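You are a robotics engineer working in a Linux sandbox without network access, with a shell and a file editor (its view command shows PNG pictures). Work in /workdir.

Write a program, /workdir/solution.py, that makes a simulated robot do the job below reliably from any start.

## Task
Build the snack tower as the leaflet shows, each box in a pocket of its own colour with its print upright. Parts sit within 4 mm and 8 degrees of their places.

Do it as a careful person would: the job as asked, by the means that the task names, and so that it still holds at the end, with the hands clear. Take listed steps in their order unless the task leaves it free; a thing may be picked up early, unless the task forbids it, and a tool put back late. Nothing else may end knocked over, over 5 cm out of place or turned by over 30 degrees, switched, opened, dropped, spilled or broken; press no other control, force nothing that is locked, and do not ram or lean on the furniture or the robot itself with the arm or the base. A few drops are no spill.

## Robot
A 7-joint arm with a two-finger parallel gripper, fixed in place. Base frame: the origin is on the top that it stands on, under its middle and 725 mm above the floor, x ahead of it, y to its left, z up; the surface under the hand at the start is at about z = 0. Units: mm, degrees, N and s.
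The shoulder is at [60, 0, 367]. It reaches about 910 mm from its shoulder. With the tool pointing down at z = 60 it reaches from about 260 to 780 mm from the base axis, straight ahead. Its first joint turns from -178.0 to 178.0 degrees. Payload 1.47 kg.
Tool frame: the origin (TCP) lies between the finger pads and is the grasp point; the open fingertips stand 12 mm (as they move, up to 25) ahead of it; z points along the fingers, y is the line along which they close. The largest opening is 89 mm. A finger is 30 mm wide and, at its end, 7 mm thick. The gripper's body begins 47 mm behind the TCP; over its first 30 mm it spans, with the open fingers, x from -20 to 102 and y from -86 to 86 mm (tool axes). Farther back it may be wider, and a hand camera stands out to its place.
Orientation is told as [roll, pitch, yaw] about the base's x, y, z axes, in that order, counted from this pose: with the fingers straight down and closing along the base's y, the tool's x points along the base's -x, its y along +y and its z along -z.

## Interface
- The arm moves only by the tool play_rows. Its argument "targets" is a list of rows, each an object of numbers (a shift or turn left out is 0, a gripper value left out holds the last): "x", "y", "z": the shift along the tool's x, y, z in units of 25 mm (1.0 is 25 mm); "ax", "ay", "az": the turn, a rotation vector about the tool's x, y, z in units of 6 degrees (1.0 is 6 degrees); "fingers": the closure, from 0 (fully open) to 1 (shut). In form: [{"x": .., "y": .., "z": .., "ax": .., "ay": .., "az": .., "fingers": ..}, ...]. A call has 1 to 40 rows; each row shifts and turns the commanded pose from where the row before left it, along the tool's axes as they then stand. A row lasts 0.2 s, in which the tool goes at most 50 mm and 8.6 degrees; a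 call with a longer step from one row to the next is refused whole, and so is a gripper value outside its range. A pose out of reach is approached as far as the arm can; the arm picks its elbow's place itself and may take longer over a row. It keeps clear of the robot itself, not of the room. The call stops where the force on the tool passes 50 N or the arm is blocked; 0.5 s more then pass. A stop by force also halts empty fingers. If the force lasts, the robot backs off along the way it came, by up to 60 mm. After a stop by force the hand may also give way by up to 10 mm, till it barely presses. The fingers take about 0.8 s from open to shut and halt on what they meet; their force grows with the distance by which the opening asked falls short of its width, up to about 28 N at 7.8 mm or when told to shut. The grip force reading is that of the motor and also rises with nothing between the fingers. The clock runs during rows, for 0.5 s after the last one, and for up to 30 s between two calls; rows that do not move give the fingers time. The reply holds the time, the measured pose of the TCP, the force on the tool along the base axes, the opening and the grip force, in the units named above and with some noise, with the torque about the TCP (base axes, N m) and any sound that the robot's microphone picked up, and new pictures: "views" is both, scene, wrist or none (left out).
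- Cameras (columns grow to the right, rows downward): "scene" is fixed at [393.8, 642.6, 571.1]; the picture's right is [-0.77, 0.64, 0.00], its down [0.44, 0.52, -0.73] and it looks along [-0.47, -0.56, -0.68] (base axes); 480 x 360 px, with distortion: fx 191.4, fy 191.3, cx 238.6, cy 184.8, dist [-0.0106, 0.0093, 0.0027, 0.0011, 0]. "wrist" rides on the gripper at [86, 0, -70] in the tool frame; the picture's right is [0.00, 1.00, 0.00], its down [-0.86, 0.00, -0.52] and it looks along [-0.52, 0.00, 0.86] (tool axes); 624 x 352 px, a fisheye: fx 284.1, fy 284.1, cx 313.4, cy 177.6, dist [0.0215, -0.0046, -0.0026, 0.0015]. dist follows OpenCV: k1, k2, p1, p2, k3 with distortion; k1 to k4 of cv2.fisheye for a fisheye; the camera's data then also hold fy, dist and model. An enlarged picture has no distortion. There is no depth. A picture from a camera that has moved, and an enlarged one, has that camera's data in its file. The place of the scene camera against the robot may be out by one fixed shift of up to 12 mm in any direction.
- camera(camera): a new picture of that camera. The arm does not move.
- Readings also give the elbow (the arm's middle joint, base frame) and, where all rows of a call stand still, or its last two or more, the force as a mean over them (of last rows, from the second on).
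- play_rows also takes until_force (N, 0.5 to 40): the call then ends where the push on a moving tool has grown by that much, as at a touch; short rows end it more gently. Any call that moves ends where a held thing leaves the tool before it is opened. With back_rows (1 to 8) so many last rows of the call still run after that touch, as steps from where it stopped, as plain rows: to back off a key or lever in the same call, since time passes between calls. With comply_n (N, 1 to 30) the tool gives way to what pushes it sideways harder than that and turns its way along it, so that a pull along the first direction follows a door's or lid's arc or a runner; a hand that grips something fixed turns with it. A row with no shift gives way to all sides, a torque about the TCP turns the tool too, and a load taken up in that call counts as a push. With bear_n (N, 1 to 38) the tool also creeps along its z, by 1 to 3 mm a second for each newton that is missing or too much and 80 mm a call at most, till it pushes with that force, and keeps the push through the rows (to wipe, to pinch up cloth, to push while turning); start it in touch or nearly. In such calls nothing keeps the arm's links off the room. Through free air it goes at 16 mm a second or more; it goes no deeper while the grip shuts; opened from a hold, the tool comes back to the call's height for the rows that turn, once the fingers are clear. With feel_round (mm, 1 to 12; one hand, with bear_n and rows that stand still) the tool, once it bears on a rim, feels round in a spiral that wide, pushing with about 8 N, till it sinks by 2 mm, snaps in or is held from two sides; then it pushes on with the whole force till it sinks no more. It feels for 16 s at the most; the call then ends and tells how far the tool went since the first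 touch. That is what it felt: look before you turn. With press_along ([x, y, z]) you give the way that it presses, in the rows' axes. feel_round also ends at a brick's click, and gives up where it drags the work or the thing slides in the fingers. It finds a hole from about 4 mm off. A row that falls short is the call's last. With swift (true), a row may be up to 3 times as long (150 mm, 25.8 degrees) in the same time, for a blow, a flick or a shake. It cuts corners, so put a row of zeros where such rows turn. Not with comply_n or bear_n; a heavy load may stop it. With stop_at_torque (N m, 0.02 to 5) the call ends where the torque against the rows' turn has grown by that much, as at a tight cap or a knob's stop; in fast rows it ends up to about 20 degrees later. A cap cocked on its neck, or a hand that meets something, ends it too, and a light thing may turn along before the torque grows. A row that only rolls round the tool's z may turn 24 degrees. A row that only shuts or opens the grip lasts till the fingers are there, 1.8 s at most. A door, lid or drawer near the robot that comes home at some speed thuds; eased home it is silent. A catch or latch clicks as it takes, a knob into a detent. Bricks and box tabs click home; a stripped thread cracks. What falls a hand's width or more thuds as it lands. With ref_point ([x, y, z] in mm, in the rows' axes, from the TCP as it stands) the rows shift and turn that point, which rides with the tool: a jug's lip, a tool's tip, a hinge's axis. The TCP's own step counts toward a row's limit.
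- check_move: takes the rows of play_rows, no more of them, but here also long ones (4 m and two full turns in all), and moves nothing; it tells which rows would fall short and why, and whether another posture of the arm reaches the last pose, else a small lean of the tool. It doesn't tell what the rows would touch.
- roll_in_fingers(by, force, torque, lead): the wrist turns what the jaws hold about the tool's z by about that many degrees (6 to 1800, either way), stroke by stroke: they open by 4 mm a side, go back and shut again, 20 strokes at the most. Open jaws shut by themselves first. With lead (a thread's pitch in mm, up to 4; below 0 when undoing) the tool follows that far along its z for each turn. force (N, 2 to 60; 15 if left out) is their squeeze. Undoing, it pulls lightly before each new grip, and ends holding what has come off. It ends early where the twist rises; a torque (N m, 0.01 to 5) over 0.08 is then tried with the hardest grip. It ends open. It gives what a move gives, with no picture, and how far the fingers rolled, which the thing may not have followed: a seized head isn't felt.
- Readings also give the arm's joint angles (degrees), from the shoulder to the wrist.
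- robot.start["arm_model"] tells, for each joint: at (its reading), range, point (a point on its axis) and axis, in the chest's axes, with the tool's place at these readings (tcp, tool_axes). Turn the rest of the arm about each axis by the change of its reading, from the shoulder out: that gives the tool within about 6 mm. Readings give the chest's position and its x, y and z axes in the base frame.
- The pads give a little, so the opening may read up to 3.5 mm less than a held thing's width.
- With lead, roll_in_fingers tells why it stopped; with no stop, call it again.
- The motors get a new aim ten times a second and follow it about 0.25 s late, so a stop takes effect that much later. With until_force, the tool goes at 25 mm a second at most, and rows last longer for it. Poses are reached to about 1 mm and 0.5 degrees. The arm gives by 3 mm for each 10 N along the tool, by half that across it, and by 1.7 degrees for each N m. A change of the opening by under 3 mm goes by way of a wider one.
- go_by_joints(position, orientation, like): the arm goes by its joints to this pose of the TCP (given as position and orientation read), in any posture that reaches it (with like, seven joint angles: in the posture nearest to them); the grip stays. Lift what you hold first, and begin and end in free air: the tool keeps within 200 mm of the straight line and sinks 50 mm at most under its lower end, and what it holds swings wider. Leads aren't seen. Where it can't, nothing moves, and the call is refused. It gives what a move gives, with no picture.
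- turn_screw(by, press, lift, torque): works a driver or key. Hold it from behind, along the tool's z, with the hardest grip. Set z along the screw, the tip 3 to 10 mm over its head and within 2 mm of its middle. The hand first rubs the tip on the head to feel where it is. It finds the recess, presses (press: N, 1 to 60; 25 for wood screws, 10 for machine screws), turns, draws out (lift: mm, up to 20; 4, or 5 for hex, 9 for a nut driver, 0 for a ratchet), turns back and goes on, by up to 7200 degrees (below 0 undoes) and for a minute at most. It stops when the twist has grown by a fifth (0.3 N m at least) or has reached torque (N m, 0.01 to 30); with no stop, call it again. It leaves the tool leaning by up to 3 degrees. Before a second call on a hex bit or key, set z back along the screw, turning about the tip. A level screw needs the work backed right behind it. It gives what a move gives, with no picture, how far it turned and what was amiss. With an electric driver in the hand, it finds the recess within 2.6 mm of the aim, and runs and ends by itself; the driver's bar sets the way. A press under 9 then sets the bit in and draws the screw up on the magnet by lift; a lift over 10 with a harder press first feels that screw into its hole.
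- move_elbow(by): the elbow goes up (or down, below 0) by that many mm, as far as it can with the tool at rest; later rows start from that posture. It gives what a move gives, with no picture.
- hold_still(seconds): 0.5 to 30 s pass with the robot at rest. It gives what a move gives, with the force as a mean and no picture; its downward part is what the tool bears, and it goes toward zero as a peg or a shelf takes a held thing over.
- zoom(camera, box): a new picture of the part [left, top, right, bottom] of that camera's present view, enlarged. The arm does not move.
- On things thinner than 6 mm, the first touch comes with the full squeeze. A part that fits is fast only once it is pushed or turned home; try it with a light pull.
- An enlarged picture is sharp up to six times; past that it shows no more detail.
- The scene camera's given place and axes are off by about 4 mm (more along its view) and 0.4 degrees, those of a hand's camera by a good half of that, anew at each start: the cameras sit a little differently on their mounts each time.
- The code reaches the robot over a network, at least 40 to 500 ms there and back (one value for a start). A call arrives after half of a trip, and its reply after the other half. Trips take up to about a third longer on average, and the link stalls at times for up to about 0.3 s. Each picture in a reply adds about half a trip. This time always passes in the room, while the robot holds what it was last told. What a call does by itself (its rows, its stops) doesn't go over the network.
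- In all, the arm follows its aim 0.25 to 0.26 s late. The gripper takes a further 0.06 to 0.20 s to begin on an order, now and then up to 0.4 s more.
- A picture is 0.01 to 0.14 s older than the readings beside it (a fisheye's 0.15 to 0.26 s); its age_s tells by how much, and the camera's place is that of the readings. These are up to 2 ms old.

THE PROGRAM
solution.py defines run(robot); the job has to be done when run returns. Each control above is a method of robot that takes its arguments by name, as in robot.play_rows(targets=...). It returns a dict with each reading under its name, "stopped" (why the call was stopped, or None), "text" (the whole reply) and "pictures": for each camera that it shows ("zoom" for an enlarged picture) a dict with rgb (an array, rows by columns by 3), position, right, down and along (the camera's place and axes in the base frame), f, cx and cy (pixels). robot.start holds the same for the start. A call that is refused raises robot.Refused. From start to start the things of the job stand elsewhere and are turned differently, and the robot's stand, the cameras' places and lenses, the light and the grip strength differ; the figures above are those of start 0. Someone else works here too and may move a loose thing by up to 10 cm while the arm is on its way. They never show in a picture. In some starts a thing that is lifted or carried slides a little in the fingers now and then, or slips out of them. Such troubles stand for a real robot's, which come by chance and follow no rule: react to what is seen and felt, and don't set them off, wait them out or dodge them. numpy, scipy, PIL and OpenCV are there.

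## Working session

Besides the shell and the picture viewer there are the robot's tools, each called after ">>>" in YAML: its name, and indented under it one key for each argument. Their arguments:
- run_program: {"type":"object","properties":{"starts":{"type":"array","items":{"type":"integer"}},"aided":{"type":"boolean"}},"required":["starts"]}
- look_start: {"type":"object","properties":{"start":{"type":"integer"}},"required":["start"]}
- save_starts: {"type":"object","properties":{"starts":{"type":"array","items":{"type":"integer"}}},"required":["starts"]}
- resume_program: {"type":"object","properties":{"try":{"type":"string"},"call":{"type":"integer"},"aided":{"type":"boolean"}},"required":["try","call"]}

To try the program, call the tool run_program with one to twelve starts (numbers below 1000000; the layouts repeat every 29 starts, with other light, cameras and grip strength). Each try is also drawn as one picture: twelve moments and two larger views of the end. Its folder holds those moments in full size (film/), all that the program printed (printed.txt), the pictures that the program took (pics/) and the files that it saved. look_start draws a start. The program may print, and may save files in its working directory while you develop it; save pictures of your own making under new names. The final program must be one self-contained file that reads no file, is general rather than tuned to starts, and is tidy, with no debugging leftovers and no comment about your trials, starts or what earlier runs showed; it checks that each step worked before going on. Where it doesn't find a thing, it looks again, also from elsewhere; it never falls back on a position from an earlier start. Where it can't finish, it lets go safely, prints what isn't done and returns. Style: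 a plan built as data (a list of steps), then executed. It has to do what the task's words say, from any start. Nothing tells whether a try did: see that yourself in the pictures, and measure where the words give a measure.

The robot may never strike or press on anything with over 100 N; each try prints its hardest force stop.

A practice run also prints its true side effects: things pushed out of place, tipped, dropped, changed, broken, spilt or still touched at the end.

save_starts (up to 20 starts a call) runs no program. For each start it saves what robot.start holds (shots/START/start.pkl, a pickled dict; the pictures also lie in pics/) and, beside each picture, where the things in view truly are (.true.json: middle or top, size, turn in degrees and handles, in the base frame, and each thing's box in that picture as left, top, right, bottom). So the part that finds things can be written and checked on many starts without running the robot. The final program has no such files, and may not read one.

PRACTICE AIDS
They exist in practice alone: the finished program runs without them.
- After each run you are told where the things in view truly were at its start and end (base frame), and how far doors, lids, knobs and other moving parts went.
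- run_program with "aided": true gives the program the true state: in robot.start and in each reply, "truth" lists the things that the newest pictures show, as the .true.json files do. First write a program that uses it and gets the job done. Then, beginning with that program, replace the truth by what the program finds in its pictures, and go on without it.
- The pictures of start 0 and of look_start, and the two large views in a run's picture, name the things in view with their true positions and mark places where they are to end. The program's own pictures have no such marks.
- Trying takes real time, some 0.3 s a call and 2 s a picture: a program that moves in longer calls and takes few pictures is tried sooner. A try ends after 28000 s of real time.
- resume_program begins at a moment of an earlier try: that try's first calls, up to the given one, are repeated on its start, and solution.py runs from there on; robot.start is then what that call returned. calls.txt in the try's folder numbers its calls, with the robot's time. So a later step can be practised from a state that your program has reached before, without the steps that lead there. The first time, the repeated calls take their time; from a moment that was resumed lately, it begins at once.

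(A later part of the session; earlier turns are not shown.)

```bash
cd /workdir; cat src/p4*.py src/p5*.py
```

```text
# ---------------------------------------------------------------- pictures

MOUNT = shift(86, 0, -70) @ turn("z", 90) @ turn("x", -31.15)     # the hand's camera in the tool's frame

# colour: its hue, how far a hue may differ, and its least saturation
HUES = {TAN: (38, 22, 0.25), RED: (1, 14, 0.38), BLUE: (221, 19, 0.33), GREEN: (150, 34, 0.28),
        PINK: (333, 21, 0.22), PURPLE: (266, 22, 0.25)}
GRAZING = 0.33      # a box's face that is seen more slantwise than this cosine may be lost in glare
TABLE_TINT = np.array([0.95, 1.0, 1.03])


def likeness(rgb, colour):
    """How much each pixel looks like the colour, from 0 to 1; for white, its pale brightness on a log scale."""
    if colour == WHITE:
        return 1.2 * np.log(rgb.min(-1) + 6)
    if colour not in HUES:
        return np.zeros(rgb.shape[:-1], np.float32)
    hsv = cv2.cvtColor(rgb, cv2.COLOR_RGB2HSV)
    hue, spread, least = HUES[colour]
    off = np.abs((hsv[..., 0] - hue + 180) % 360 - 180)
    saturation = hsv[..., 1] * hsv[..., 2] / (hsv[..., 2] + 6)
    return np.clip((spread - off) / 10 + 0.5, 0, 1) * np.clip((saturation - least) / 0.2 + 0.5, 0, 1)


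class Lens:
    """What is learnt about a camera: its white balance, and how it sits differently from what it reports."""

    def __init__(self):
        self.gains, self.error = np.ones(3, np.float32), np.eye(4)


class View:
    """One undistorted picture, with the hand as it stood."""

    def __init__(self, picture, lens, hand=()):
        self.raw, self.lens, self.hand = np.ascontiguousarray(picture["rgb"]), lens, list(hand)
        self.f, self.centre = picture["f"], np.array([picture["cx"], picture["cy"]])
        self.size = np.array(self.raw.shape[1::-1])
        self.reported = shift(*picture["position"])
        self.reported[:3, :3] = Rotation.from_matrix(np.c_[picture["right"], picture["down"], picture["along"]]).as_matrix()

    @property
    def pose(self):
        return self.reported @ self.lens.error

    @property
    def eye(self):
        return self.pose[:3, 3]

    @property
    def rgb(self):
        return self.raw * self.lens.gains

    def project(self, points):
        """Pixels and depths of points."""
        local = (points - self.eye) @ self.pose[:3, :3]
        depth = local[..., 2]
        return self.centre + self.f * local[..., :2] / np.maximum(depth, 1e-3)[..., None], depth

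    def rays(self, pixels):
        return unit(np.c_[(pixels - self.centre) / self.f, np.ones(len(pixels))] @ self.pose[:3, :3].T)

    def shows(self, pixels, border=2):
        return ((pixels >= border) & (pixels <= self.size - 1 - border)).all(-1)

    def colours(self, pixels):
        """Colours at a two-dimensional array of pixels."""
        where = pixels.astype(np.float32)
        return cv2.remap(self.raw, where[..., 0], where[..., 1], cv2.INTER_LINEAR,
                         borderMode=cv2.BORDER_REPLICATE) * self.lens.gains


# ---------------------------------------------------------------- fitting a thing's edges to pictures

# Points on a thing (in its frame) where a picture should show an edge, with the edge's normal in
# the picture and the colours before and behind it.
Contour = namedtuple("Contour", "points normals before behind")


def contour_of(thing, view, others, pitch):
    own = thing.solids
    points, tangents = (np.vstack(part) for part in zip(*(edges_of(solid, view.eye, pitch) for solid in own)))
    pixels, depth = view.project(points)
    along = view.project(points + 0.1 * tangents)[0] - pixels
    keep = view.shows(pixels, 4) & (depth > 20) & (norm(along) * depth > 0.025 * view.f)
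    points, tangents, pixels, depth = points[keep], tangents[keep], pixels[keep], depth[keep]
    normals = unit(along[keep][:, ::-1] * (1, -1))
    aside = normals * np.maximum(1.5, 0.7 * view.f / depth)[:, None]
    solids = own + others + view.hand
    reach, index = cast(solids, view.eye, view.rays(np.vstack([pixels, pixels - aside, pixels + aside])))
    reach, index = reach.reshape(3, -1), index.reshape(3, -1)[1:]
    before, behind = np.array([solid.colour for solid in solids] + [DARK])[index]
    mine = (index >= 0) & (index < len(own))
    covered = ((reach[1:] < norm(points - view.eye) + np.where(np.array([before, behind]) == HAND, 3, -4)) & ~mine).any(0)
    keep = (reach[0] > norm(points - view.eye) - 0.7) & mine.any(0) & ~covered
    shows = (before != behind) | ((before == WHITE) & mine.all(0))
    before, behind = np.where(mine[0], before, DARK), np.where(mine[1], behind, DARK)
    local = carry(inverse(thing.pose), points)
    if thing.kind in BOXES:
        outward, toward = local - (0, 0, thing.kind.half[2]), unit(view.eye - points) @ thing.pose[:3, :3]
        facing_eye = np.sign(outward) * toward * (np.abs(outward) > thing.kind.half - 0.01)
        shows &= ~((facing_eye > 0) & (facing_eye < GRAZING)).any(1)
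        across = unit(np.cross(tangents @ thing.pose[:3, :3], toward))
        across *= np.sign((across * outward).sum(1, keepdims=True))
        local -= ROUNDING * (np.abs(across).sum(1, keepdims=True) - 1) * across
    keep &= shows
    return Contour(local[keep], normals[keep], before[keep], behind[keep])


def edge_offsets(view, contour, pixels, scale, reach):
    """How far along each normal the picture shows its edge (in pixels), and how plainly."""
    stride = max(1.0, scale / 4, reach / 24)
    count = int(reach / stride) + 6
    offsets = np.arange(-count, count + 1) * stride
    sideways = contour.normals[:, None, ::-1] * (1, -1) * stride
    strips = pixels[:, None] + offsets[:, None] * contour.normals[:, None]
    rgb = sum(view.colours(strips + k * sideways) for k in (-1, 0, 1)) / 3
    contrast = np.zeros(rgb.shape[:2])
    plain = contour.before == contour.behind
    for colour in set(contour.before) | set(contour.behind):
        sign = np.where(contour.behind == colour, 1, -1) * ((contour.before == colour) | (contour.behind == colour))
        if colour != DARK:
            contrast[sign != 0] += sign[sign != 0, None] * likeness(rgb[sign != 0], colour)
    response = 3.3 * ndimage.gaussian_filter1d(contrast, 1.3, axis=1, order=1)
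    response[plain] = 2 * np.abs(response[plain])
    any_edge = norm(ndimage.gaussian_filter1d(np.log(rgb + 6), 1.3, axis=1, order=1))
    response = np.maximum(response, 0.28 * np.tanh(6 * any_edge))
    nearness = np.exp(-0.5 * (offsets / (reach + stride)) ** 2) * (np.abs(offsets) <= reach + stride)
    rows, best = np.arange(len(pixels)), (np.minimum(response, 0.8 + 0.1 * response) * nearness).argmax(1)
    best = np.clip(best, 3, 2 * count - 3)
    slope = norm(ndimage.gaussian_filter1d(rgb, 0.9, axis=1, order=1))
    around = best[:, None] + np.arange(-2, 3)
    weights = slope[rows[:, None], around] ** 4 + 1e-9
    return (offsets[around] * weights).sum(1) / weights.sum(1), response[rows, best]


def edge_terms(thing, view, contour, reach):
    """Misses in mm, their weights, and their derivatives by the thing's motion, its outline's swelling and the camera's motion."""
    points = carry(thing.pose, contour.points)
    pixels, depth = view.project(points)
    scale = view.f / depth
    offsets, response = edge_offsets(view, contour, pixels, scale.mean(), max(reach * scale.mean(), 2.0))
    slant = (contour.normals * (pixels - view.centre)).sum(1) / view.f
    pull = np.c_[contour.normals, -slant] @ view.pose[:3, :3].T
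    by_thing = np.c_[pull, np.cross(points - thing.middle, pull)]
    by_camera = -np.c_[pull @ view.pose[:3, :3], np.cross(points - view.eye, pull) @ view.pose[:3, :3]]
    outward = (contour.before != DARK).astype(float) - (contour.behind != DARK)
    return offsets / scale, np.clip(response / 0.2 - 0.5, 0, 1), np.hypot(0.25, 0.5 / scale), np.c_[by_thing, outward, by_camera]


def trust(mm, degrees, frame=np.eye(4)):
    """How firmly a pose is known, from its spreads along and about the frame's axes."""
    axes = np.kron(np.eye(2), frame[:3, :3])
    return axes @ np.diag(np.r_[np.broadcast_to(mm, 3), np.radians(np.broadcast_to(degrees, 3))] ** -2.0) @ axes.T


RESTING = trust((20, 20, 0.05), (0.05, 0.05, 30))
FREE = trust(8, 10)
SWELLING = 0.3      # an outline may look about this much too wide or too narrow all round


def fit(thing, views, others, prior=RESTING, reach=6.0, lens=None, pitch=None):
    """Moves the thing till its edges match the views; returns the share of them that do, and how many were tried.

    With a lens, that camera's mounting error is estimated as well.
    """
    pitch = pitch or float(np.clip(thing.kind.half.max() / 14, 2, 8))
    first_pose, first_middle = thing.pose, thing.middle
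    others = [solid for solid in others if solid.colour != DARK or solid.half[2] < 100]
    firm = block_diag(prior, SWELLING ** -2, *[trust((2.2, 2.2, 5), 0.3)] * bool(lens))
    contours, share, count = [], 0.0, 0
    for stage, span in enumerate([reach, reach, reach / 2, reach / 3, min(reach / 3, 1.2), min(reach / 3, 1.0)]):
        if stage in (0, 2, 4):
            contours = [(view, contour_of(thing, view, others, pitch)) for view in views]
        terms = [edge_terms(thing, view, contour, span) for view, contour in contours if len(contour.points) > 3]
        if not terms:
            return 0.0, 0
        miss, plain, spread, jac = (np.concatenate(part) for part in zip(*terms))
        drift = np.r_[thing.middle - first_middle, rotvec_of(thing.pose @ inverse(first_pose)), 0]
        if lens:
            drift = np.r_[drift, lens.error[:3, 3], rotvec_of(lens.error)]
        jac, step, sunk = jac[:, :len(firm)], np.zeros(len(firm)), -lowest(thing.solids)
        for width in (0.7, 0.45, 0.3, 0.3):
            left = miss - jac @ step
            weights = plain * 0.3 / spread ** 2 / (1 + (left / (width * span + spread)) ** 2) ** 2
            stiffness, pull = jac.T @ (jac * weights[:, None]) + firm, jac.T @ (weights * miss) - firm @ drift
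            step = np.linalg.solve(stiffness, pull)
            if step[2] < sunk:     # the table holds it up
                stiffness[2, 2] += 100
                pull[2] += 100 * sunk
                step = np.linalg.solve(stiffness, pull)
        thing.pose = twist(step[3:6], thing.middle + step[:3]) @ shift(*-thing.middle) @ thing.pose
        if lens:
            lens.error = lens.error @ twist(step[10:], step[7:10])
        share, count = float((plain * (np.abs(miss - jac @ step) < 0.4 + 1.5 * spread)).mean()), len(miss)
    return share, count


# ---------------------------------------------------------------- finding things in pictures


class Grid:
    """Square cells over a level rectangle; arrays over it are indexed by x, then y."""

    def __init__(self, frame, half, cell):
        self.cell = cell
        self.shape = tuple(2 * int(h / cell) + 1 for h in half)
        self.frame = frame @ shift(*(-cell * (n // 2) for n in self.shape))

    def points(self, indices, z=0.0):
        indices = np.atleast_2d(indices)
        return carry(self.frame, np.c_[indices * self.cell, np.full(len(indices), z)])

    def indices(self, points):
        return carry(inverse(self.frame), points)[..., :2] / self.cell

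    def warp(self, view, image, z=0.0):
        """The image laid on the level at height z; zero where the view doesn't reach."""
        local = inverse(view.pose) @ self.frame @ shift(z=z)
        plane = np.c_[local[:3, 1] * self.cell, local[:3, 0] * self.cell, local[:3, 3]]
        lens = np.array([[view.f, 0, view.centre[0]], [0, view.f, view.centre[1]], [0, 0, 1]])
        laid = cv2.warpPerspective(image, lens @ plane, self.shape[::-1], flags=cv2.INTER_LINEAR | cv2.WARP_INVERSE_MAP)
        rows, columns = np.ogrid[:self.shape[0], :self.shape[1]]
        laid[plane[2, 0] * columns + plane[2, 1] * rows + plane[2, 2] < 20] = 0
        return laid


def backdrop(view, solids, coarse=4):
    """Per pixel, how far the view's rays go before they meet the hand, the robot or a solid, and its colour."""
    solids = solids + view.hand + [solid._replace(colour=HAND) for solid in STAND + COLUMN]
    columns, rows = (np.arange(n // coarse) * coarse + (coarse - 1) / 2 for n in view.size)
    reach, index = cast(solids, view.eye, view.rays(lattice(rows, columns)[:, ::-1]))
    colours = np.array([solid.colour for solid in solids] + [HAND], np.uint8)[index]
    return (cv2.resize(image.reshape(len(rows), -1), tuple(view.size), interpolation=cv2.INTER_NEAREST)
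            for image in (np.minimum(reach, 1e5).astype(np.float32), colours))


def grown(mask, pixels):
    return cv2.dilate(mask.astype(np.uint8), np.ones((2 * pixels + 1,) * 2)) > 0


def find_table(views):
    """The table's frame: the dark rectangle in the views, with its x away from the robot."""
    grid = Grid(shift(300), (1300, 1300), 10)
    total, count = np.zeros((2,) + grid.shape, np.float32)
    for view in views:
        free = (~grown(next(backdrop(view, [])) < 1e4, 5)).astype(np.float32)
        total += grid.warp(view, free * np.log(view.rgb[..., :2].mean(-1) + 5))
        count += grid.warp(view, free)
    seen, shade = count > 0.5, total / np.maximum(count, 0.5)
    limit = cv2.threshold((40 * shade[seen]).astype(np.uint8), 0, 1, cv2.THRESH_OTSU)[0] / 40
    darkness = (np.clip((limit - shade) / 0.2, -1, 1) * seen).astype(np.float32)
    middle, best = (grid.shape[0] // 2,) * 2, (-np.inf, None)
    for yaw in np.arange(0, 180, 1.0):
        turned = cv2.warpAffine(darkness, cv2.getRotationMatrix2D(middle, -yaw, 1), grid.shape)
        score = ndimage.uniform_filter(turned, (2 * TABLE_HALF / grid.cell).astype(int) | 1, mode="constant")
        index = np.unravel_index(score.argmax(), score.shape)
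        if score[index] > best[0]:
            best = score[index], shift(300) @ turn("z", yaw) @ shift(*(np.array(index) - middle) * grid.cell)
    frame = best[1]
    return frame if frame[:3, 0] @ frame[:3, 3] > 0 else frame @ turn("z", 180)


def paleness(view, plain, size):
    """How much each pixel looks like white card, for a thing of this size in pixels.

    Card is a little warmer in tint than the table, and mostly brighter than the plain ground round it.
    A sheen, being broader than the thing, counts as ground.
    """
    rgb = cv2.blur(view.rgb, (3, 3)) + 6
    shade, warmth = 40 * np.log(rgb.min(-1)), np.log(rgb[..., 0] / rgb[..., 2] * TABLE_TINT[2] / TABLE_TINT[0])
    coarse, plain = shade[::8, ::8].astype(np.uint8), plain[::8, ::8]
    disc = cv2.getStructuringElement(cv2.MORPH_ELLIPSE, (int(size / 8) | 1,) * 2)
    broad = cv2.dilate(cv2.erode(np.where(plain, coarse, 255), disc) * plain, disc)
    usual = np.where(plain, coarse, int(np.median(coarse[plain])) if plain.any() else 255)
    ground = cv2.resize(np.maximum(broad, cv2.medianBlur(usual, int(np.clip(size / 3, 5, 151)) | 1)), tuple(view.size))
    return (np.clip((warmth - 0.09) / 0.06 + (shade - ground - 8) / 25 + 0.5, 0, 1)
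            * np.clip((rgb.min(-1) / rgb.max(-1) - 0.76) / 0.08 + 0.5, 0, 1))


def white_balance(views, table):
    """The gains that give the table its true tint."""
    top = [block(DARK, *1.8 * TABLE_HALF, -30, 0, table)]
    pixels = np.vstack([view.raw[list(backdrop(view, top))[1] == DARK][::20] for view in views]) + 1.0
    return (TABLE_TINT / np.median(pixels / pixels[:, 1:2], 0)).astype(np.float32)


def votes_for(view, kind, colour, behind):
    """Per pixel, above zero where this colour shows and the known things don't account for it, below where it doesn't show."""
    plain = ~grown((behind != DARK) & (behind != TAN), 3)
    size = 2 * kind.half.max() * view.f / max(view.eye[2], 150)
    votes = 1.6 * (paleness(view, plain, size) if colour == WHITE else likeness(view.rgb, colour)) - 0.6
    if kind in BOXES:
        votes = np.maximum(votes, 0.6 * paleness(view, plain, size) - 0.6)
    return np.minimum(votes, ~grown((behind == colour) | (behind == HAND) | (behind == WHITE), 3)).astype(np.float32)


class Search:
    """Looks for one kind of thing by the colours in some views, among solids that are known."""

    def __init__(self, kind, views, known):
        self.kind, self.views, self.known = kind, views, known
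        telling = [solid for solid in kind.solids if solid.colour == kind.colour or solid.colour not in (TAN, WHITE, HAND)]
        self.palette = sorted({solid.colour for solid in telling})
        self.size = kind.half.max()
        skins = [skin_of(solid, max(7, self.size / 6)) for solid in telling]
        self.points, self.faces = (np.vstack(part).astype(np.float32) for part in zip(*skins))
        self.colours = np.concatenate([np.full(len(points), self.palette.index(solid.colour))
                                       for solid, (points, _) in zip(telling, skins)])
        self.least_area = 0.1 * norm(self.faces).sum()
        self.depths, self.votes = [], []
        for view in views:
            depth, behind = backdrop(view, known)
            self.depths.append(cv2.erode(depth, np.ones((5, 5))))
            self.votes.append(np.array([votes_for(view, kind, colour, behind) for colour in self.palette]))

    def score(self, poses):
        """For each pose, the area (mm2) that the views agree with less what they don't, and the two added up."""
        agreed, seen = np.zeros((2, len(poses)))
        for view, depth, votes in zip(self.views, self.depths, self.votes):
            pixel, ahead = view.project(poses[0, :3, 3])
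            if ahead < 0 or not view.shows(pixel, -3 * self.size * view.f / ahead):
                continue
            local = (inverse(view.pose) @ poses).astype(np.float32)
            points = carry(local, self.points)
            far = norm(points)
            area = np.maximum(-(points * (self.faces @ local[:, :3, :3].transpose(0, 2, 1))).sum(-1), 0) / far
            pixels = view.centre + 0.5 + view.f * points[..., :2] / np.maximum(points[..., 2:], 1)
            columns, rows = np.moveaxis(np.clip(pixels, 0, view.size - 1).astype(int), -1, 0)
            area *= view.shows(pixels, 0) & (far < depth[rows, columns] + 10)
            area *= votes[self.colours, rows, columns]
            agreed += area.sum(1)
            seen += np.abs(area).sum(1)
        return agreed, seen

    def volume(self, grid, heights):
        """The views' mean vote for each colour, height and cell; votes against count for little."""
        total, count = np.zeros((len(self.palette), len(heights)) + grid.shape, np.float32), np.zeros((len(heights),) + grid.shape)
        flat = grid.points(lattice(*map(np.arange, grid.shape)))[:, :2].reshape(grid.shape + (2,))
        for view, depth, votes in zip(self.views, self.depths, self.votes):
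            aside = norm(flat - view.eye[:2])
            for level, z in enumerate(heights):
                open_to_view = grid.warp(view, depth, z) > np.hypot(aside, view.eye[2] - z) - 14
                count[level] += open_to_view
                for colour, image in enumerate(votes):
                    laid = grid.warp(view, image, z) * open_to_view
                    total[colour, level] += np.maximum(laid, 0.25 * laid)
        return (total / (count + 0.7)).astype(np.float32)

    def guesses(self, frame, half, heights, count):
        """For each of the most likely places within the rectangle, the best pose there for each way of resting."""
        grid = Grid(frame, half, max(4, self.size / 16))
        pitch = 2 * grid.cell
        levels = np.arange(0, min(2 * self.kind.half[2], 110) + max(heights) + pitch, pitch) + pitch / 2
        volume, span = self.volume(grid, levels), int(1.5 * self.size / grid.cell) + 2
        maps, poses = [], []
        for height, rest in product(heights, self.kind.rests):
            period = 360 / self.kind.fold if rest is self.kind.rests[0] else 360
            yaws = np.arange(-30, 31, 10) if self.kind is LEAFLET else np.arange(0, period, 10)
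            turned = [shift(z=height) @ turn("z", yaw) @ resting(self.kind, rest) for yaw in yaws]
            scores = np.zeros((len(turned),) + grid.shape, np.float32)
            for pose, score in zip(turned, scores):
                points = carry(pose, self.points)
                cells = np.round(points[:, :2] / grid.cell).astype(int) + span
                kernel = np.zeros((len(self.palette), len(levels) + 1, 2 * span + 1, 2 * span + 1), np.float32)
                np.add.at(kernel, (self.colours, np.minimum(points[:, 2] // pitch, len(levels)).astype(int), *cells.T), norm(self.faces))
                for index in np.argwhere(kernel[:, :-1].any((2, 3))):
                    score += cv2.filter2D(volume[tuple(index)], -1, kernel[tuple(index)], borderType=cv2.BORDER_CONSTANT)
            maps.append(scores.max(0))
            poses.append((np.array(turned), scores.argmax(0)))
        maps, cells = np.array(maps), lattice(*map(np.arange, grid.shape)).reshape(grid.shape + (2,))
        for _ in range(count):
            peak = np.unravel_index(maps.max(0).argmax(), grid.shape)
            near = norm(cells - peak) * grid.cell < 0.7 * self.size
            found = []
            for score, (turned, best) in zip(maps, poses):
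                cell = np.unravel_index(np.where(near, score, -np.inf).argmax(), grid.shape)
                found.append(grid.frame @ shift(*np.array(cell) * grid.cell) @ turned[best[cell]])
            yield found
            maps[:, near] = -np.inf

    def climb(self, pose, spreads):
        """A pose near this one that scores best; spreads are along (mm) and about (degrees) the room's axes."""
        random, centre = np.random.default_rng(0), shift(z=self.kind.half[2])
        middle = pose @ centre
        spreads = np.r_[spreads[:3], np.radians(spreads[3:])]
        for shrink in 0.75 ** np.arange(7):
            moves = random.normal(0, shrink, (80, 6)) * spreads
            poses = np.tile(middle, (len(moves), 1, 1))
            poses[:, :3, :3] = Rotation.from_rotvec(moves[:, 3:]).as_matrix() @ middle[:3, :3]
            poses[:, :3, 3] += moves[:, :3]
            move = moves[np.argsort(-self.score(poses @ inverse(centre))[0])[:8]].mean(0)
            middle = twist(move[3:], middle[:3, 3] + move[:3]) @ shift(*-middle[:3, 3]) @ middle
        return middle @ inverse(centre)

    def judge(self, pose, prior):
        """Fits the edges from this pose on and tells how well the result suits the views."""
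        thing = Thing(self.kind, pose)
        share, count = fit(thing, self.views, self.known, prior, reach=max(5, self.size / 14))
        agreed, seen = self.score(thing.pose[None])
        return Sighting(thing, share * count / (count + 8), agreed[0], agreed[0] / (seen[0] + 1))

    def convinces(self, sighting):
        """Well matching edges make up for impure colours, and with large things pure colours for few edges."""
        least_share = 0.22 if self.size > 80 and sighting.purity > 0.35 else 0.35
        least_purity = 0.05 if sighting.share > 0.6 else 0.2
        return sighting.share > least_share and sighting.purity > least_purity and sighting.area > self.least_area


# share: of the edges that match; area and purity: what the colours say, in all and per area seen.
Sighting = namedtuple("Sighting", "thing share area purity")


def resting(kind, rest):
    """The thing's pose when it lies in this way on z = 0, with its middle over the origin."""
    pose = rest @ shift(z=-kind.half[2])
    return shift(z=-lowest(placed(kind.solids, pose))) @ pose
```

```bash
cd /workdir; cat src/p6*.py src/p7*.py
```

```text
# ---------------------------------------------------------------- what is where

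FIXTURES = (LEAFLET, WAFER_BOARD, MINT_BOARD)
STOCK = {LEAFLET: 1, BASE: 1, TIER: 1, WAFER_BOARD: 1, MINT_BOARD: 1,
         RED_BOX: 4, BLUE_BOX: 4, GREEN_BOX: 4, FLOWER: 1, POST: 1}


def busyness(thing, views):
    """How much more the views vary at a board's fittings than they do all over it."""
    fittings = [carry(thing.pose, skin_of(solid, 8)[0]) for solid in thing.kind.solids[1:]]
    groups = [carry(thing.pose, skin_of(thing.kind.solids[0], 12)[0])] + fittings
    samples = [[] for _ in groups]
    for view in views:
        shade = ndimage.gaussian_gradient_magnitude(np.log(view.rgb[..., 0] + 6), 1)
        plain = ~grown(likeness(view.rgb, TAN) < 0.3, 2)
        for points, found in zip(groups, samples):
            pixels, depth = view.project(points)
            columns, rows = pixels[view.shows(pixels) & (depth > 0)].astype(int).T
            found += list(shade[rows, columns][plain[rows, columns]])
    usual = np.percentile(samples[0] or [1], 30)
    return sum(min(np.median(found) / usual, 8) - 4 for found in samples[1:] if len(found) > 20)


class World:
    """The table and the things that are known to be on it."""

    def __init__(self, table):
        self.table, self.things = table, []

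    def all_of(self, kind):
        return [thing for thing in self.things if thing.kind is kind]

    def missing(self):
        return [kind for kind, count in STOCK.items() if len(self.all_of(kind)) < count]

    def solids(self, *without):
        return [solid for thing in self.things if thing not in without for solid in thing.solids]

    def scenery(self, *without):
        """What a picture shows besides these things."""
        return self.solids(*without) + [block(DARK, *2 * TABLE_HALF - 16, -30, 0, self.table)]

    def obstacles(self, *without):
        return self.solids(*without) + placed(ROOM, self.table)

    def ground(self, thing):
        """The height of what is under the thing: the table, a board or a floor of the tower."""
        floors = [other.solids[0] for other in self.things
                  if other.kind in (WAFER_BOARD, MINT_BOARD, BASE, TIER) and other.kind is not thing.kind]
        above = thing.middle + 5 * UP
        return 0 if thing.kind in FIXTURES + (BASE,) else max(0, above[2] - cast(floors, above, -UP[None])[0][0])

    def laid_down(self, thing):
        """The nearest pose in which the thing would lie still on the ground."""
        ups = [turn("z", yaw)[:3, :3] @ rest[2, :3] for rest in thing.kind.rests for yaw in np.arange(0, 360, 360 / thing.kind.fold)]
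        up = thing.pose[2, :3]
        if thing.kind in BOXES:
            ups.append(-UP)
        if thing.kind is POST:
            ups.append(unit(up * (1, 1, 0)))
        axis = thing.pose[:3, :3] @ max(ups, key=lambda candidate: candidate @ up)
        level = twist(unit(np.cross(axis, UP)) * np.arccos(min(axis[2], 1)))
        pose = shift(*thing.middle) @ level @ shift(*-thing.middle) @ thing.pose
        return shift(z=self.ground(thing) - lowest(placed(thing.kind.solids, pose))) @ pose

    def best_sighting(self, search, lying, leaning):
        """Of the poses that these lead to, lying still or leaning, the one that suits the views best."""
        sightings = [search.judge(self.laid_down(Thing(search.kind, pose)), RESTING) for pose in lying]
        if search.kind not in FIXTURES + (BASE,):
            starts = leaning + [max(sightings, key=lambda sighting: sighting.share).thing.pose]
            for sighting in (search.judge(pose, FREE) for pose in starts):
                sighting.thing.leans = True
                sightings.append(sighting)
        most = max(1, *(sighting.area for sighting in sightings))
        return max(sightings, key=lambda s: 2 * s.share + s.area / most - s.thing.leans * self.unsupported(s.thing, search.known))

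    @staticmethod
    def unsupported(thing, solids):
        """A price for a leaning pose, which is higher if nothing is there to lean on."""
        points = carry(thing.pose, hull_of(thing.kind))
        raised = points[points[:, 2] > points[:, 2].min() + 2]
        return 0.25 + 0.5 * (clearance([solid for solid in solids if solid.colour != DARK], raised[None], np.zeros(1))[0] > 10)

    def refined(self, search, thing):
        """The best sighting of the thing, which may lie further along, rolled or end for end, where that is hard to tell."""
        kind, poses = thing.kind, [thing.pose]
        if kind is LEAFLET:
            poses = [thing.pose @ shift(y=aside) for aside in steps(-100, 100, 20)]
        if kind in (POST, FLOWER):
            poses = [thing.pose @ turn("z", 360 / kind.fold * share) for share in (0, 0.25, 0.5, 0.75)]
        if kind is POST and tilt_of(thing.pose) > 20:
            poses += [end_for_end(kind, pose) for pose in poses]
        leaning = [thing.pose] + [search.climb(pose, np.array([4, 4, 4, 5, 5, 5])) for pose in poses] if thing.leans else []
        return self.best_sighting(search, poses, leaning)

    def discover(self, kind, views, frame=None, half=TABLE_HALF, heights=(4,)):
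        """Looks for one more thing of this kind within a rectangle, and notes it if it is there."""
        search = Search(kind, views, self.scenery())
        step = max(5, search.size / 12)
        flat, free = np.array([step, step, 0, 0, 0, 10]), np.array([step, step, step, 10, 10, 10])
        for guesses in search.guesses(self.table if frame is None else frame, half, heights, 3):
            lying = np.array([search.climb(self.laid_down(Thing(kind, pose)), flat) for pose in guesses[:len(kind.rests)]])
            leaning = np.array([search.climb(pose, free) for pose in guesses])
            leaning = search.climb(leaning[search.score(leaning)[0].argmax()], free / 2)
            sighting = self.best_sighting(search, lying[np.argsort(-search.score(lying)[0])[:3]], [leaning])
            if sighting.share < 0.6 and sighting.purity > 0.2:
                sighting = self.refined(search, sighting.thing)
            if search.convinces(sighting):
                thing = sighting.thing
                if kind in (WAFER_BOARD, MINT_BOARD):
                    ways = [Thing(board, thing.pose @ turn("z", yaw)) for board in (WAFER_BOARD, MINT_BOARD)
                            if not self.all_of(board) for yaw in (0, 90, 180, 270)]
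                    thing = max(ways, key=lambda way: busyness(way, views))
                    fit(thing, views, self.scenery(), reach=8)
                thing.views = list(views)
                self.things.append(thing)
                return thing
        return None

    def discover_all(self, views, **where):
        for kind in STOCK:
            while kind in self.missing() and self.discover(kind, views, **where):
                pass

    def riders(self, thing):
        """The thing and all that sits in it."""
        return [thing] + [rider for other in self.things if other.carrier is thing for rider in self.riders(other)]

    def move(self, thing, pose):
        change = pose @ inverse(thing.pose)
        for rider in self.riders(thing):
            rider.pose = change @ rider.pose

    def forget(self, thing):
        for rider in self.riders(thing):
            self.things.remove(rider)

    def whole(self, thing):
        """The kind that the thing makes up with all that sits in it."""
        solids = [solid for rider in self.riders(thing) for solid in placed(rider.solids, inverse(thing.pose))]
        if len(solids) == len(thing.kind.solids):
            return thing.kind
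        return Kind(thing.kind.name, thing.kind.colour, solids, thing.kind.half + (0, 0, 30), 1, UPRIGHT)

    def find_again(self, thing, views):
        """Follows an upright thing that was moved a little, with all that sits in it."""
        search = Search(self.whole(thing), views, self.scenery(*self.riders(thing)))
        poses = [search.climb(guesses[0], np.array([6, 6, 0, 0, 0, 8]))
                 for guesses in search.guesses(shift(*thing.pose[:2, 3]), (160, 160), (0,), 1)]
        best = max((search.judge(pose @ turn("z", yaw), RESTING) for pose in poses for yaw in range(0, 360, 45)),
                   key=lambda sighting: sighting.share)
        if best.share > 0.5:
            self.move(thing, best.thing.pose)

    def risk(self, places):
        """A price for carrying a thing over each place: if it slips, it bounces the further the higher it was,
        and it is hard to get back from the table's edges, the leaflet, the robot's stand and the tower."""
        below = places[:, None] * (1, 1, 0) + np.outer((5, 80), UP)
        traps = STAND + [thing.solids[thing.kind is LEAFLET] for thing in self.things if thing.kind in (LEAFLET, BASE)]
        gaps = np.minimum(clearance(traps, below, np.zeros(2), 400),
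                          (TABLE_HALF - np.abs(carry(inverse(self.table), places)[:, :2])).min(1))
        height = np.maximum(places[:, 2], 0)
        return height / 100 + 6 * np.exp(-(np.maximum(gaps, 0) / (30 + 0.6 * height)) ** 2)

    def track(self, thing, views, prior=None):
        """Brings the thing's pose up to date if the views show it near its place; None if they show too little of it."""
        if prior is None:
            prior = trust(1.5, 1.5) if thing.leans else trust((4, 4, 0.05), (0.05, 0.05, 5))
        trial = Thing(self.whole(thing), thing.pose)
        share, count = fit(trial, views, self.scenery(*self.riders(thing)), prior, reach=5)
        if count < 25:
            return None
        if share > 0.55:
            self.move(thing, trial.pose)
        return share > 0.55

    def is_gone(self, thing, view):
        """Whether the view plainly shows that the thing isn't where it was."""
        pixel, depth = view.project(thing.middle)
        if depth < 0 or not view.shows(pixel, 20):
            return False
        search = Search(thing.kind, [view], self.scenery(thing))
        agreed, seen = search.score(thing.pose[None])
        if agreed[0] > -0.5 * seen[0] or seen[0] < search.least_area / 2:
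            return False
        return fit(Thing(thing.kind, thing.pose), [view], self.scenery(thing), trust(2, 2), reach=4)[0] < 0.55

    def study(self, thing, view):
        """Works out from a close view and the earlier ones just how a loose thing lies; tells whether it is there."""
        if self.is_gone(thing, view):
            return False
        views = thing.views + [view]
        found = self.refined(Search(thing.kind, views, self.scenery(thing)), thing).thing
        thing.pose, thing.leans, thing.views = found.pose, found.leans, views
        return self.track(thing, [view]) is not False

    def print_side(self, thing):
        """Above zero if the brand, a pale band on both faces, is at the box's top end; near zero if that isn't seen."""
        half, total, weight = thing.kind.half, 0.0, 1.0
        for view, side in product(thing.views, (-1, 1)):
            band = lattice(np.linspace(-0.75, 0.75, 14), [side], np.linspace(0.62, 0.8, 5)) * half
            points = carry(thing.pose, np.vstack([band, band * (1, 1, -1)]) + (0, 0, half[2]))
            pixels, depth = view.project(points)
            square_on = side * thing.pose[:3, 1] @ unit(view.eye - thing.middle)
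            reach = cast(self.solids(thing) + view.hand + STAND, view.eye, unit(points - view.eye))[0]
            seen = (view.shows(pixels) & (depth > 0) & (reach > norm(points - view.eye))).reshape(2, -1).all(0)
            if square_on > 0.2 and seen.sum() > 20:
                rgb = view.colours(pixels.reshape(2, -1, 2))[:, seen] + 3
                paler = (rgb.min(-1) / rgb.max(-1)).mean(1) @ (1, -1)
                worth = square_on * seen.mean() * (view.f / depth.mean()) ** 2
                total, weight = total + worth * paler, weight + worth
        return total / weight


# ---------------------------------------------------------------- looking

PICTURE_LAG = 0.5      # pictures are older than the readings, so the arm rests this long (s) before each


def facing(eye, target, roll):
    """A camera's pose at the eye, looking at the target and rolled about that line."""
    along = unit(target - eye)
    right = unit(np.cross(along, (1.0, 0.01, 0.02)))
    pose = shift(*eye)
    pose[:3, :3] = np.c_[right, np.cross(along, right), along]
    return pose @ turn("z", roll)


def way_up(bearing, slant):
    """The direction that leans from straight up by the slant, toward the bearing."""
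    return (turn("z", bearing) @ turn("y", slant))[:3, 2]


class Eyes:
    """Takes pictures with the hand's camera, and brings it to where it sees well."""

    def __init__(self, arm):
        self.arm, self.lens = arm, Lens()
        self.fisheye = arm.robot.start["pictures"]["wrist"]

    def shoot(self, target=None, span=None):
        """An enlarged picture that reaches a span (mm) round the target; without one, a wide picture."""
        height, width = self.fisheye["rgb"].shape[:2]
        middle, half = np.array([self.fisheye["cx"], self.fisheye["cy"]]), 0.7 * self.fisheye["f"]
        if target is not None:
            local = carry(inverse(self.arm.pose @ MOUNT), target[None])[0]
            middle = middle + self.fisheye["f"] * np.arctan2(norm(local[:2]), local[2]) * unit(local[:2])
            half = min(half, max(24, self.fisheye["f"] * np.arctan(span / norm(local))))
        middle = np.clip(middle, 24, (width - 24, height - 24))
        box = np.r_[np.maximum(middle - half, 0), np.minimum(middle + half, (width, height))]
        time.sleep(PICTURE_LAG)
        view = View(self.arm.robot.zoom(camera="wrist", box=box.tolist())["pictures"]["zoom"], self.lens)
        view.hand = placed(finger_solids(self.arm.width) + PALM[:1], view.reported @ inverse(MOUNT))
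        return view

    def go_to_see(self, target, zones, distance, cost_of, screens=()):
        """Aims the camera at the target from the cheapest direction; cost_of prices the camera's z and x axes."""
        ways = [UP] + [way_up(bearing, slant) for slant in (18, 36, 54) for bearing in range(slant, slant + 360, 40)]
        ways = np.array(ways)[cast(screens, target, np.array(ways))[0] > distance]
        cameras = np.array([facing(target + way * distance * far, target, roll)
                            for way in ways for far in (1, 1.35) for roll in range(0, 360, 45)]).reshape(-1, 4, 4)
        cost = cost_of(cameras[:, :3, 2], cameras[:, :3, 0]) + norm(cameras[:, :3, 3] - target) / distance
        tools, solids = cameras @ inverse(MOUNT), sum(zones, [])
        roomy = np.flatnonzero(hand_gaps(solids, tools, self.arm.opening) > 25)
        order = roomy[np.argsort(cost[roomy])]
        for batch in np.array_split(order, len(order) // 60 + 1):
            q, which = self.arm.chain.postures(tools[batch])
            total = cost[batch][which] + 0.4 * self.arm.chain.strain(q) + 0.15 * np.abs(q - self.arm.q).max(1, initial=0)
            clear = np.flatnonzero(self.arm.gaps(solids, q, self.arm.opening) > 25) if len(q) else []
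            for k in sorted(clear, key=total.__getitem__)[:4]:
                try:
                    self.arm.travel(zones, q[k])
                    return True
                except Trouble:
                    continue
        return False


def looking(way, right=None):
    """A price for camera poses by how far their direction, and perhaps their roll, is from the one wanted."""
    def cost_of(ways, rights):
        cost = 4 * np.arccos((ways @ way).clip(-1, 1))
        return cost if right is None else cost + 1 - rights @ right
    return cost_of


FROM_ABOVE = looking(-UP)
```

```bash
cd /workdir; cat src/p8*.py
```

```text
# ---------------------------------------------------------------- planning how to take a thing and set it down

# The fingers close across this width, turned by any of the yaws about the frame's z. They aim at one of the
# heights and reach past it by one of the depths; band is the half width and the heights of what a pad can touch.
# They may come askew by the skew, or turned about the upright; the thing then tips or turns as they close on it.
Grip = namedtuple("Grip", "width yaws heights depths band cost skew frame", defaults=[0, np.eye(4)])


def box_grips(kind):
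    width, thickness, height = 2 * kind.half
    heights, depths = (height - 14, height - 22, height / 2, 10), (12, 6, 3, 0, -6)
    return [Grip(thickness, (0, 180), heights, depths, (width / 2, 0, height), 0, 14),
            Grip(width, (90, 270), heights, depths, (thickness / 2, 0, height), 1.0, 9),
            Grip(height, (0, 180), (-10, 0, 10), (6, 3, 0, -4), (thickness / 2, -width / 2, width / 2), 2.5, 7,
                 shift(z=height / 2) @ turn("x", 90) @ turn("y", 90))]


GRIPS = {**{kind: box_grips(kind) for kind in BOXES},
         POST: [Grip(42, range(0, 360, 15), (66,), (14, 4), (1, 21, 84), 0),
                Grip(42, range(0, 360, 30), (40,), (8,), (1, 21, 84), 0.5)],
         TIER: [Grip(40, range(0, 360, 15), (44,), (13, 6), (1, 28, 58), 0)],
         FLOWER: [Grip(52, range(0, 360, 60), (66,), (16, 12, 8), (15, 63, 69), 0),
                  Grip(58, range(30, 360, 60), (66,), (14, 8), (1, 63, 69), 1.5)]}

# The tool's poses in the thing's frame: entries before the fingers close, poses after.
Grasps = namedtuple("Grasps", "entries openings poses widths costs")
Move = namedtuple("Move", "cost entry opening grasp width goal to_take to_set")     # the last two: postures in free air

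TIGHT, ROOMY = 2.0, 20.0       # the least gap beside a thing, and in free air


@lru_cache(maxsize=None)
def grasps_of(kind, upright=None):
    """The square grasps of a kind or, given which of its axes is upright, the skewed ones."""
    found = []
    for grip in GRIPS[kind]:
        poses = np.array([shift(z=height) @ turn("z", yaw) @ turn("y", tilt) @ DOWN @ shift(z=depth - finger_tip(grip.width))
                          for yaw, tilt, height, depth in product(grip.yaws, range(-180, 180, 15), grip.heights, grip.depths)])
        band = lattice(steps(-grip.band[0], grip.band[0], 2), steps(*grip.band[1:], 2))
        across = np.cross(poses[:, :3, 1], UP)
        touched = (band[:, :1] * across[:, None] + band[:, 1:] * UP - poses[:, None, :3, 3]) @ poses[:, :3, :3]
        back = finger_tip(grip.width) - touched[..., 2]
        touching = (np.abs(touched[..., 0]) < 15) & (back > 0) & (back < 38)
        pivots = np.array([shift(z=z) for z in (touched[..., 2] * touching).sum(1) / np.maximum(touching.sum(1), 1)])
        share, poses = touching.sum(1) / touching.sum(1).max(), grip.frame @ poses
        costs = grip.cost + 0.4 * (1 / np.maximum(share, 0.01) - 1)
        if kind is FLOWER:      # the camera should see the stem past the petals
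            aslant = np.degrees(np.arccos(unit((poses @ MOUNT)[:, :3, 3])[:, 2]))
            costs += 4 * np.clip((38 - aslant) / 16, 0, 1) ** 2
        pivots = poses @ pivots
        if upright is None:
            skewed = [(poses, 0)]
        else:
            middles = np.array([shift(*pivot[:3, 3]) for pivot in pivots])
            skewed = [(pivots @ turn("x", skew) @ inverse(pivots) @ poses, 3) for skew in (-grip.skew, grip.skew) if skew]
            skewed += [(middles @ turn("xyz"[upright], spin) @ inverse(middles) @ poses, 1 + abs(spin) / 10)
                       for spin in (-32, -16, 16, 32) if grip.skew]
        for entries, price in skewed:
            left = share > 0.25
            for opening in [gape(grip.width + more) for more in (0, 8, 16)[:3 if price else 1]]:
                centres, radii = hand_spheres(opening)
                fits = left & (clearance(kind.solids, carry(entries, centres[radii > 1]), radii[radii > 1]) > 2.5)
                found += [(entries[k], opening, poses[k], grip.width, costs[k] + price) for k in np.flatnonzero(fits)]
                left &= ~fits
    return Grasps(*map(np.array, zip(*found)))


def hidden_share(kind, goal, grasp, solids):
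    """How much of a thing that is held just over its goal the solids hide from the hand's camera."""
    pose = shift(z=25) @ goal
    eye, points = (pose @ grasp @ MOUNT)[:3, 3], carry(pose, hull_of(kind))
    return (cast(solids, eye, unit(points - eye))[0] < norm(points - eye)).mean()


def lean_cost(poses):
    """A price for how far the tool leans from pointing down; it may not point up."""
    lean = 180 - tilt_of(poses)
    return np.where(lean < 96, (lean / 55) ** 2, np.inf)


def gap_cost(gaps, least, ample):
    return np.where(gaps > least, 2 * np.clip((ample - gaps) / (ample - least), 0, 1) ** 2, np.inf)


class Planner:
    def __init__(self, arm, world, to_come=()):
        """to_come: solids that aren't there yet, but are to be reckoned with."""
        self.arm, self.world, self.to_come = arm, world, list(to_come)

    def reach(self, poses, openings, solids, widely):
        """For each pose of the open hand, what it costs to get there and the best posture for it."""
        costs, postures = np.full(len(poses), np.inf), np.zeros((len(poses), 7))
        hand = costs.copy()
        for opening in set(openings):
            same = np.flatnonzero((openings == opening) & np.isfinite(lean_cost(poses)))
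            hand[same] = gap_cost(hand_gaps(solids, poses[same], opening), TIGHT, 9)
        possible = np.flatnonzero(np.isfinite(hand))
        if len(possible):
            q, which = self.arm.chain.postures(poses[possible], widely)
            if len(q):
                total = hand[possible[which]] + self.arm.chain.strain(q) + gap_cost(self.arm.link_gaps(solids, q), 8, 35)
                order = np.argsort(-total)
                costs[possible[which[order]]], postures[possible[which[order]]] = total[order], q[order]
        return costs, postures

    def way_out(self, q, direction, least, solids, opening, load=None, left=()):
        """The posture in which a straight way from q first comes into free air, at least so far off; else None.

        load: points of what the hand holds; left: the solids of what stands between its open fingers at first.
        """
        distances = np.arange(0, least + 130, 10)
        poses = np.array([shift(*direction * d) for d in distances]) @ self.arm.chain.forward(q[None])[0][0]
        path, reached = self.arm.chain.solve(poses, np.tile(q, (len(poses), 1)))
        gaps = self.arm.gaps(solids, path, opening)
        smooth = np.abs(np.diff(path, axis=0, prepend=path[:1])).max(1) < 0.15
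        passable = np.logical_and.accumulate(reached & smooth & (gaps > TIGHT - 0.5))
        if left:
            gaps = np.minimum(gaps, hand_gaps(left, poses, opening))
        if load is not None:
            loaded = self.arm.gaps(solids, path, opening, load)
            passable &= np.logical_and.accumulate(loaded > min(loaded[0], 0) - 2.5)
            gaps = np.minimum(gaps, loaded)
        ends = np.flatnonzero(passable & (distances >= least))
        if not len(ends) or gaps[ends].max() < ROOMY / 2:
            return None
        return path[ends[np.minimum(gaps[ends], ROOMY).argmax()]]

    def way_off(self, q, solids, width, load, aslant=True):
        """The posture in free air that a held thing is lifted to: straight up or, failing that, aslant; else None."""
        directions = [UP] + [way_up(bearing, slant) for slant in (20, 55) for bearing in range(0, 360, 60)] * aslant
        ends = (self.way_out(q, direction, 30, solids, width, load) for direction in directions)
        return next((end for end in ends if end is not None), None)

    def ways(self, q, kind, grasp, width, solids, opening, aslant):
        """From the posture that holds the thing: free air for the empty hand, straight back, and with the thing."""
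        pose = self.arm.chain.forward(q[None])[0][0]
        own = placed(kind.solids, pose @ inverse(grasp))
        back = self.way_out(q, -pose[:3, 2], 50, solids, opening, left=own)
        up = None if back is None else self.way_off(q, solids, width, carry(inverse(grasp), hull_of(kind)), aslant)
        return None if up is None else (back, up)

    def cheapest(self, thing, grasps, goals, takes=None, widely=False):
        """The best move of the thing to one of the goals (poses with prices), or None; takes: postures for the grasps."""
        solids = self.world.obstacles(thing) + self.to_come
        poses = np.array([pose for pose, _ in goals])[:, None] @ grasps.poses
        prices = np.array([price for _, price in goals])[:, None] + grasps.costs + 1.5 * lean_cost(poses)
        order = np.argsort(prices, None)[:min(np.isfinite(prices).sum(), 2400)]
        best, leaving = None, {}
        for first in range(0, len(order), 200):
            at, by = np.unravel_index(order[first:first + 200], prices.shape)
            if best and prices[at[0], by[0]] > best.cost - 0.3:
                break
            costs, postures = self.reach(poses[at, by], gape(grasps.widths[by]), solids, widely)
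            costs += prices[at, by] + (0 if takes is None else 0.3 * norm((postures - takes[by])[:, 1:6]))
            for k in np.argsort(costs)[:12]:
                if costs[k] >= (best.cost if best else np.inf):
                    break
                details = thing.kind, grasps.poses[by[k]], grasps.widths[by[k]], solids
                if by[k] not in leaving:
                    leaving[by[k]] = (None, None) if takes is None else self.ways(takes[by[k]], *details, grasps.openings[by[k]], widely)
                cost = costs[k] + 8 * hidden_share(thing.kind, goals[at[k]][0], details[1], solids) ** 2
                arriving = leaving[by[k]] and not (best and cost >= best.cost) and self.ways(postures[k], *details, gape(details[2]), False)
                if arriving:
                    best = Move(cost, *(field[by[k]] for field in grasps[:4]), goals[at[k]][0], leaving[by[k]][0], arriving[1])
        return best

    def transfer(self, thing, choices, spurned=()):
        """The best way to take the thing and set it on a goal; the choices, lists of goals, are tried in turn.

        Grasps like the spurned ones cost more.
        """
        solids = self.world.obstacles(thing) + self.to_come

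        @lru_cache(maxsize=None)
        def taking(widely, askew):
            grasps = grasps_of(thing.kind, int(np.abs(thing.pose[2, :3]).argmax()) if askew else None)
            costs, postures = self.reach(thing.pose @ grasps.entries, grasps.openings, solids, widely)
            costs += lean_cost(thing.pose @ grasps.entries) + sum(3.0 * within(grasps.entries, other, 12, 20) for other in spurned)
            return grasps._replace(costs=grasps.costs + costs), postures

        efforts = [(1.5, False, False), (3, True, False)] + [(8, True, True)] * (thing.kind in BOXES)
        best = None
        for goals, (excess, widely, askew) in product(filter(None, choices), efforts):
            if not best or best.cost > min(price for _, price in goals) + excess:
                priced, postures = taking(widely, askew)
                move = self.cheapest(thing, priced, goals, postures, widely)
                best = min(filter(None, (best, move)), key=lambda m: m.cost, default=None)
        return best

    def spots(self, thing, near, count=6):
        """Free places on the table, within easy reach."""
        points = carry(self.world.table, lattice(*(steps(70 - h, h - 70, 35) for h in TABLE_HALF), [0]))
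        solids = self.world.solids(thing) + STAND
        room = np.min([clearance(solids, points[:, None] + z * UP, np.zeros(1), 200) for z in (5, 40, 80)], 0)
        room -= thing.kind.half[0]
        out = norm(points - (60, 0, 0))
        costs = gap_cost(room, 20, 90) + ((out - 480) / 200) ** 2 + norm(points - near) / 600
        chosen = []
        while len(chosen) < count and np.isfinite(costs.min()):
            chosen.append((points[costs.argmin()], costs.min()))
            costs[norm(points - chosen[-1][0]) < 110] = np.inf
        return [(point, cost - chosen[0][1]) for point, cost in chosen]

    def asides(self, thing):
        """Goals on free places: standing, and dearer, lying with the top toward the robot, which makes it easy to stand up."""
        standing, lying = [], []
        for point, cost in self.spots(thing, thing.middle):
            standing += [(shift(*point) @ turn("z", yaw), cost + (12 if thing.kind is FLOWER else 5)) for yaw in range(0, 360, 30)]
            for rest, aside in product(thing.kind.rests[1:], (-40, 0, 40)):
                for pose in twins(thing.kind, resting(thing.kind, rest)):
                    heading = np.degrees(np.arctan2(-point[1], 60 - point[0]) - np.arctan2(pose[1, 2], pose[0, 2]))
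                    if tilt_of(pose) < 120:
                        lying.append((shift(*point) @ turn("z", heading + aside) @ pose, cost + 14))
        return [standing, lying]
```

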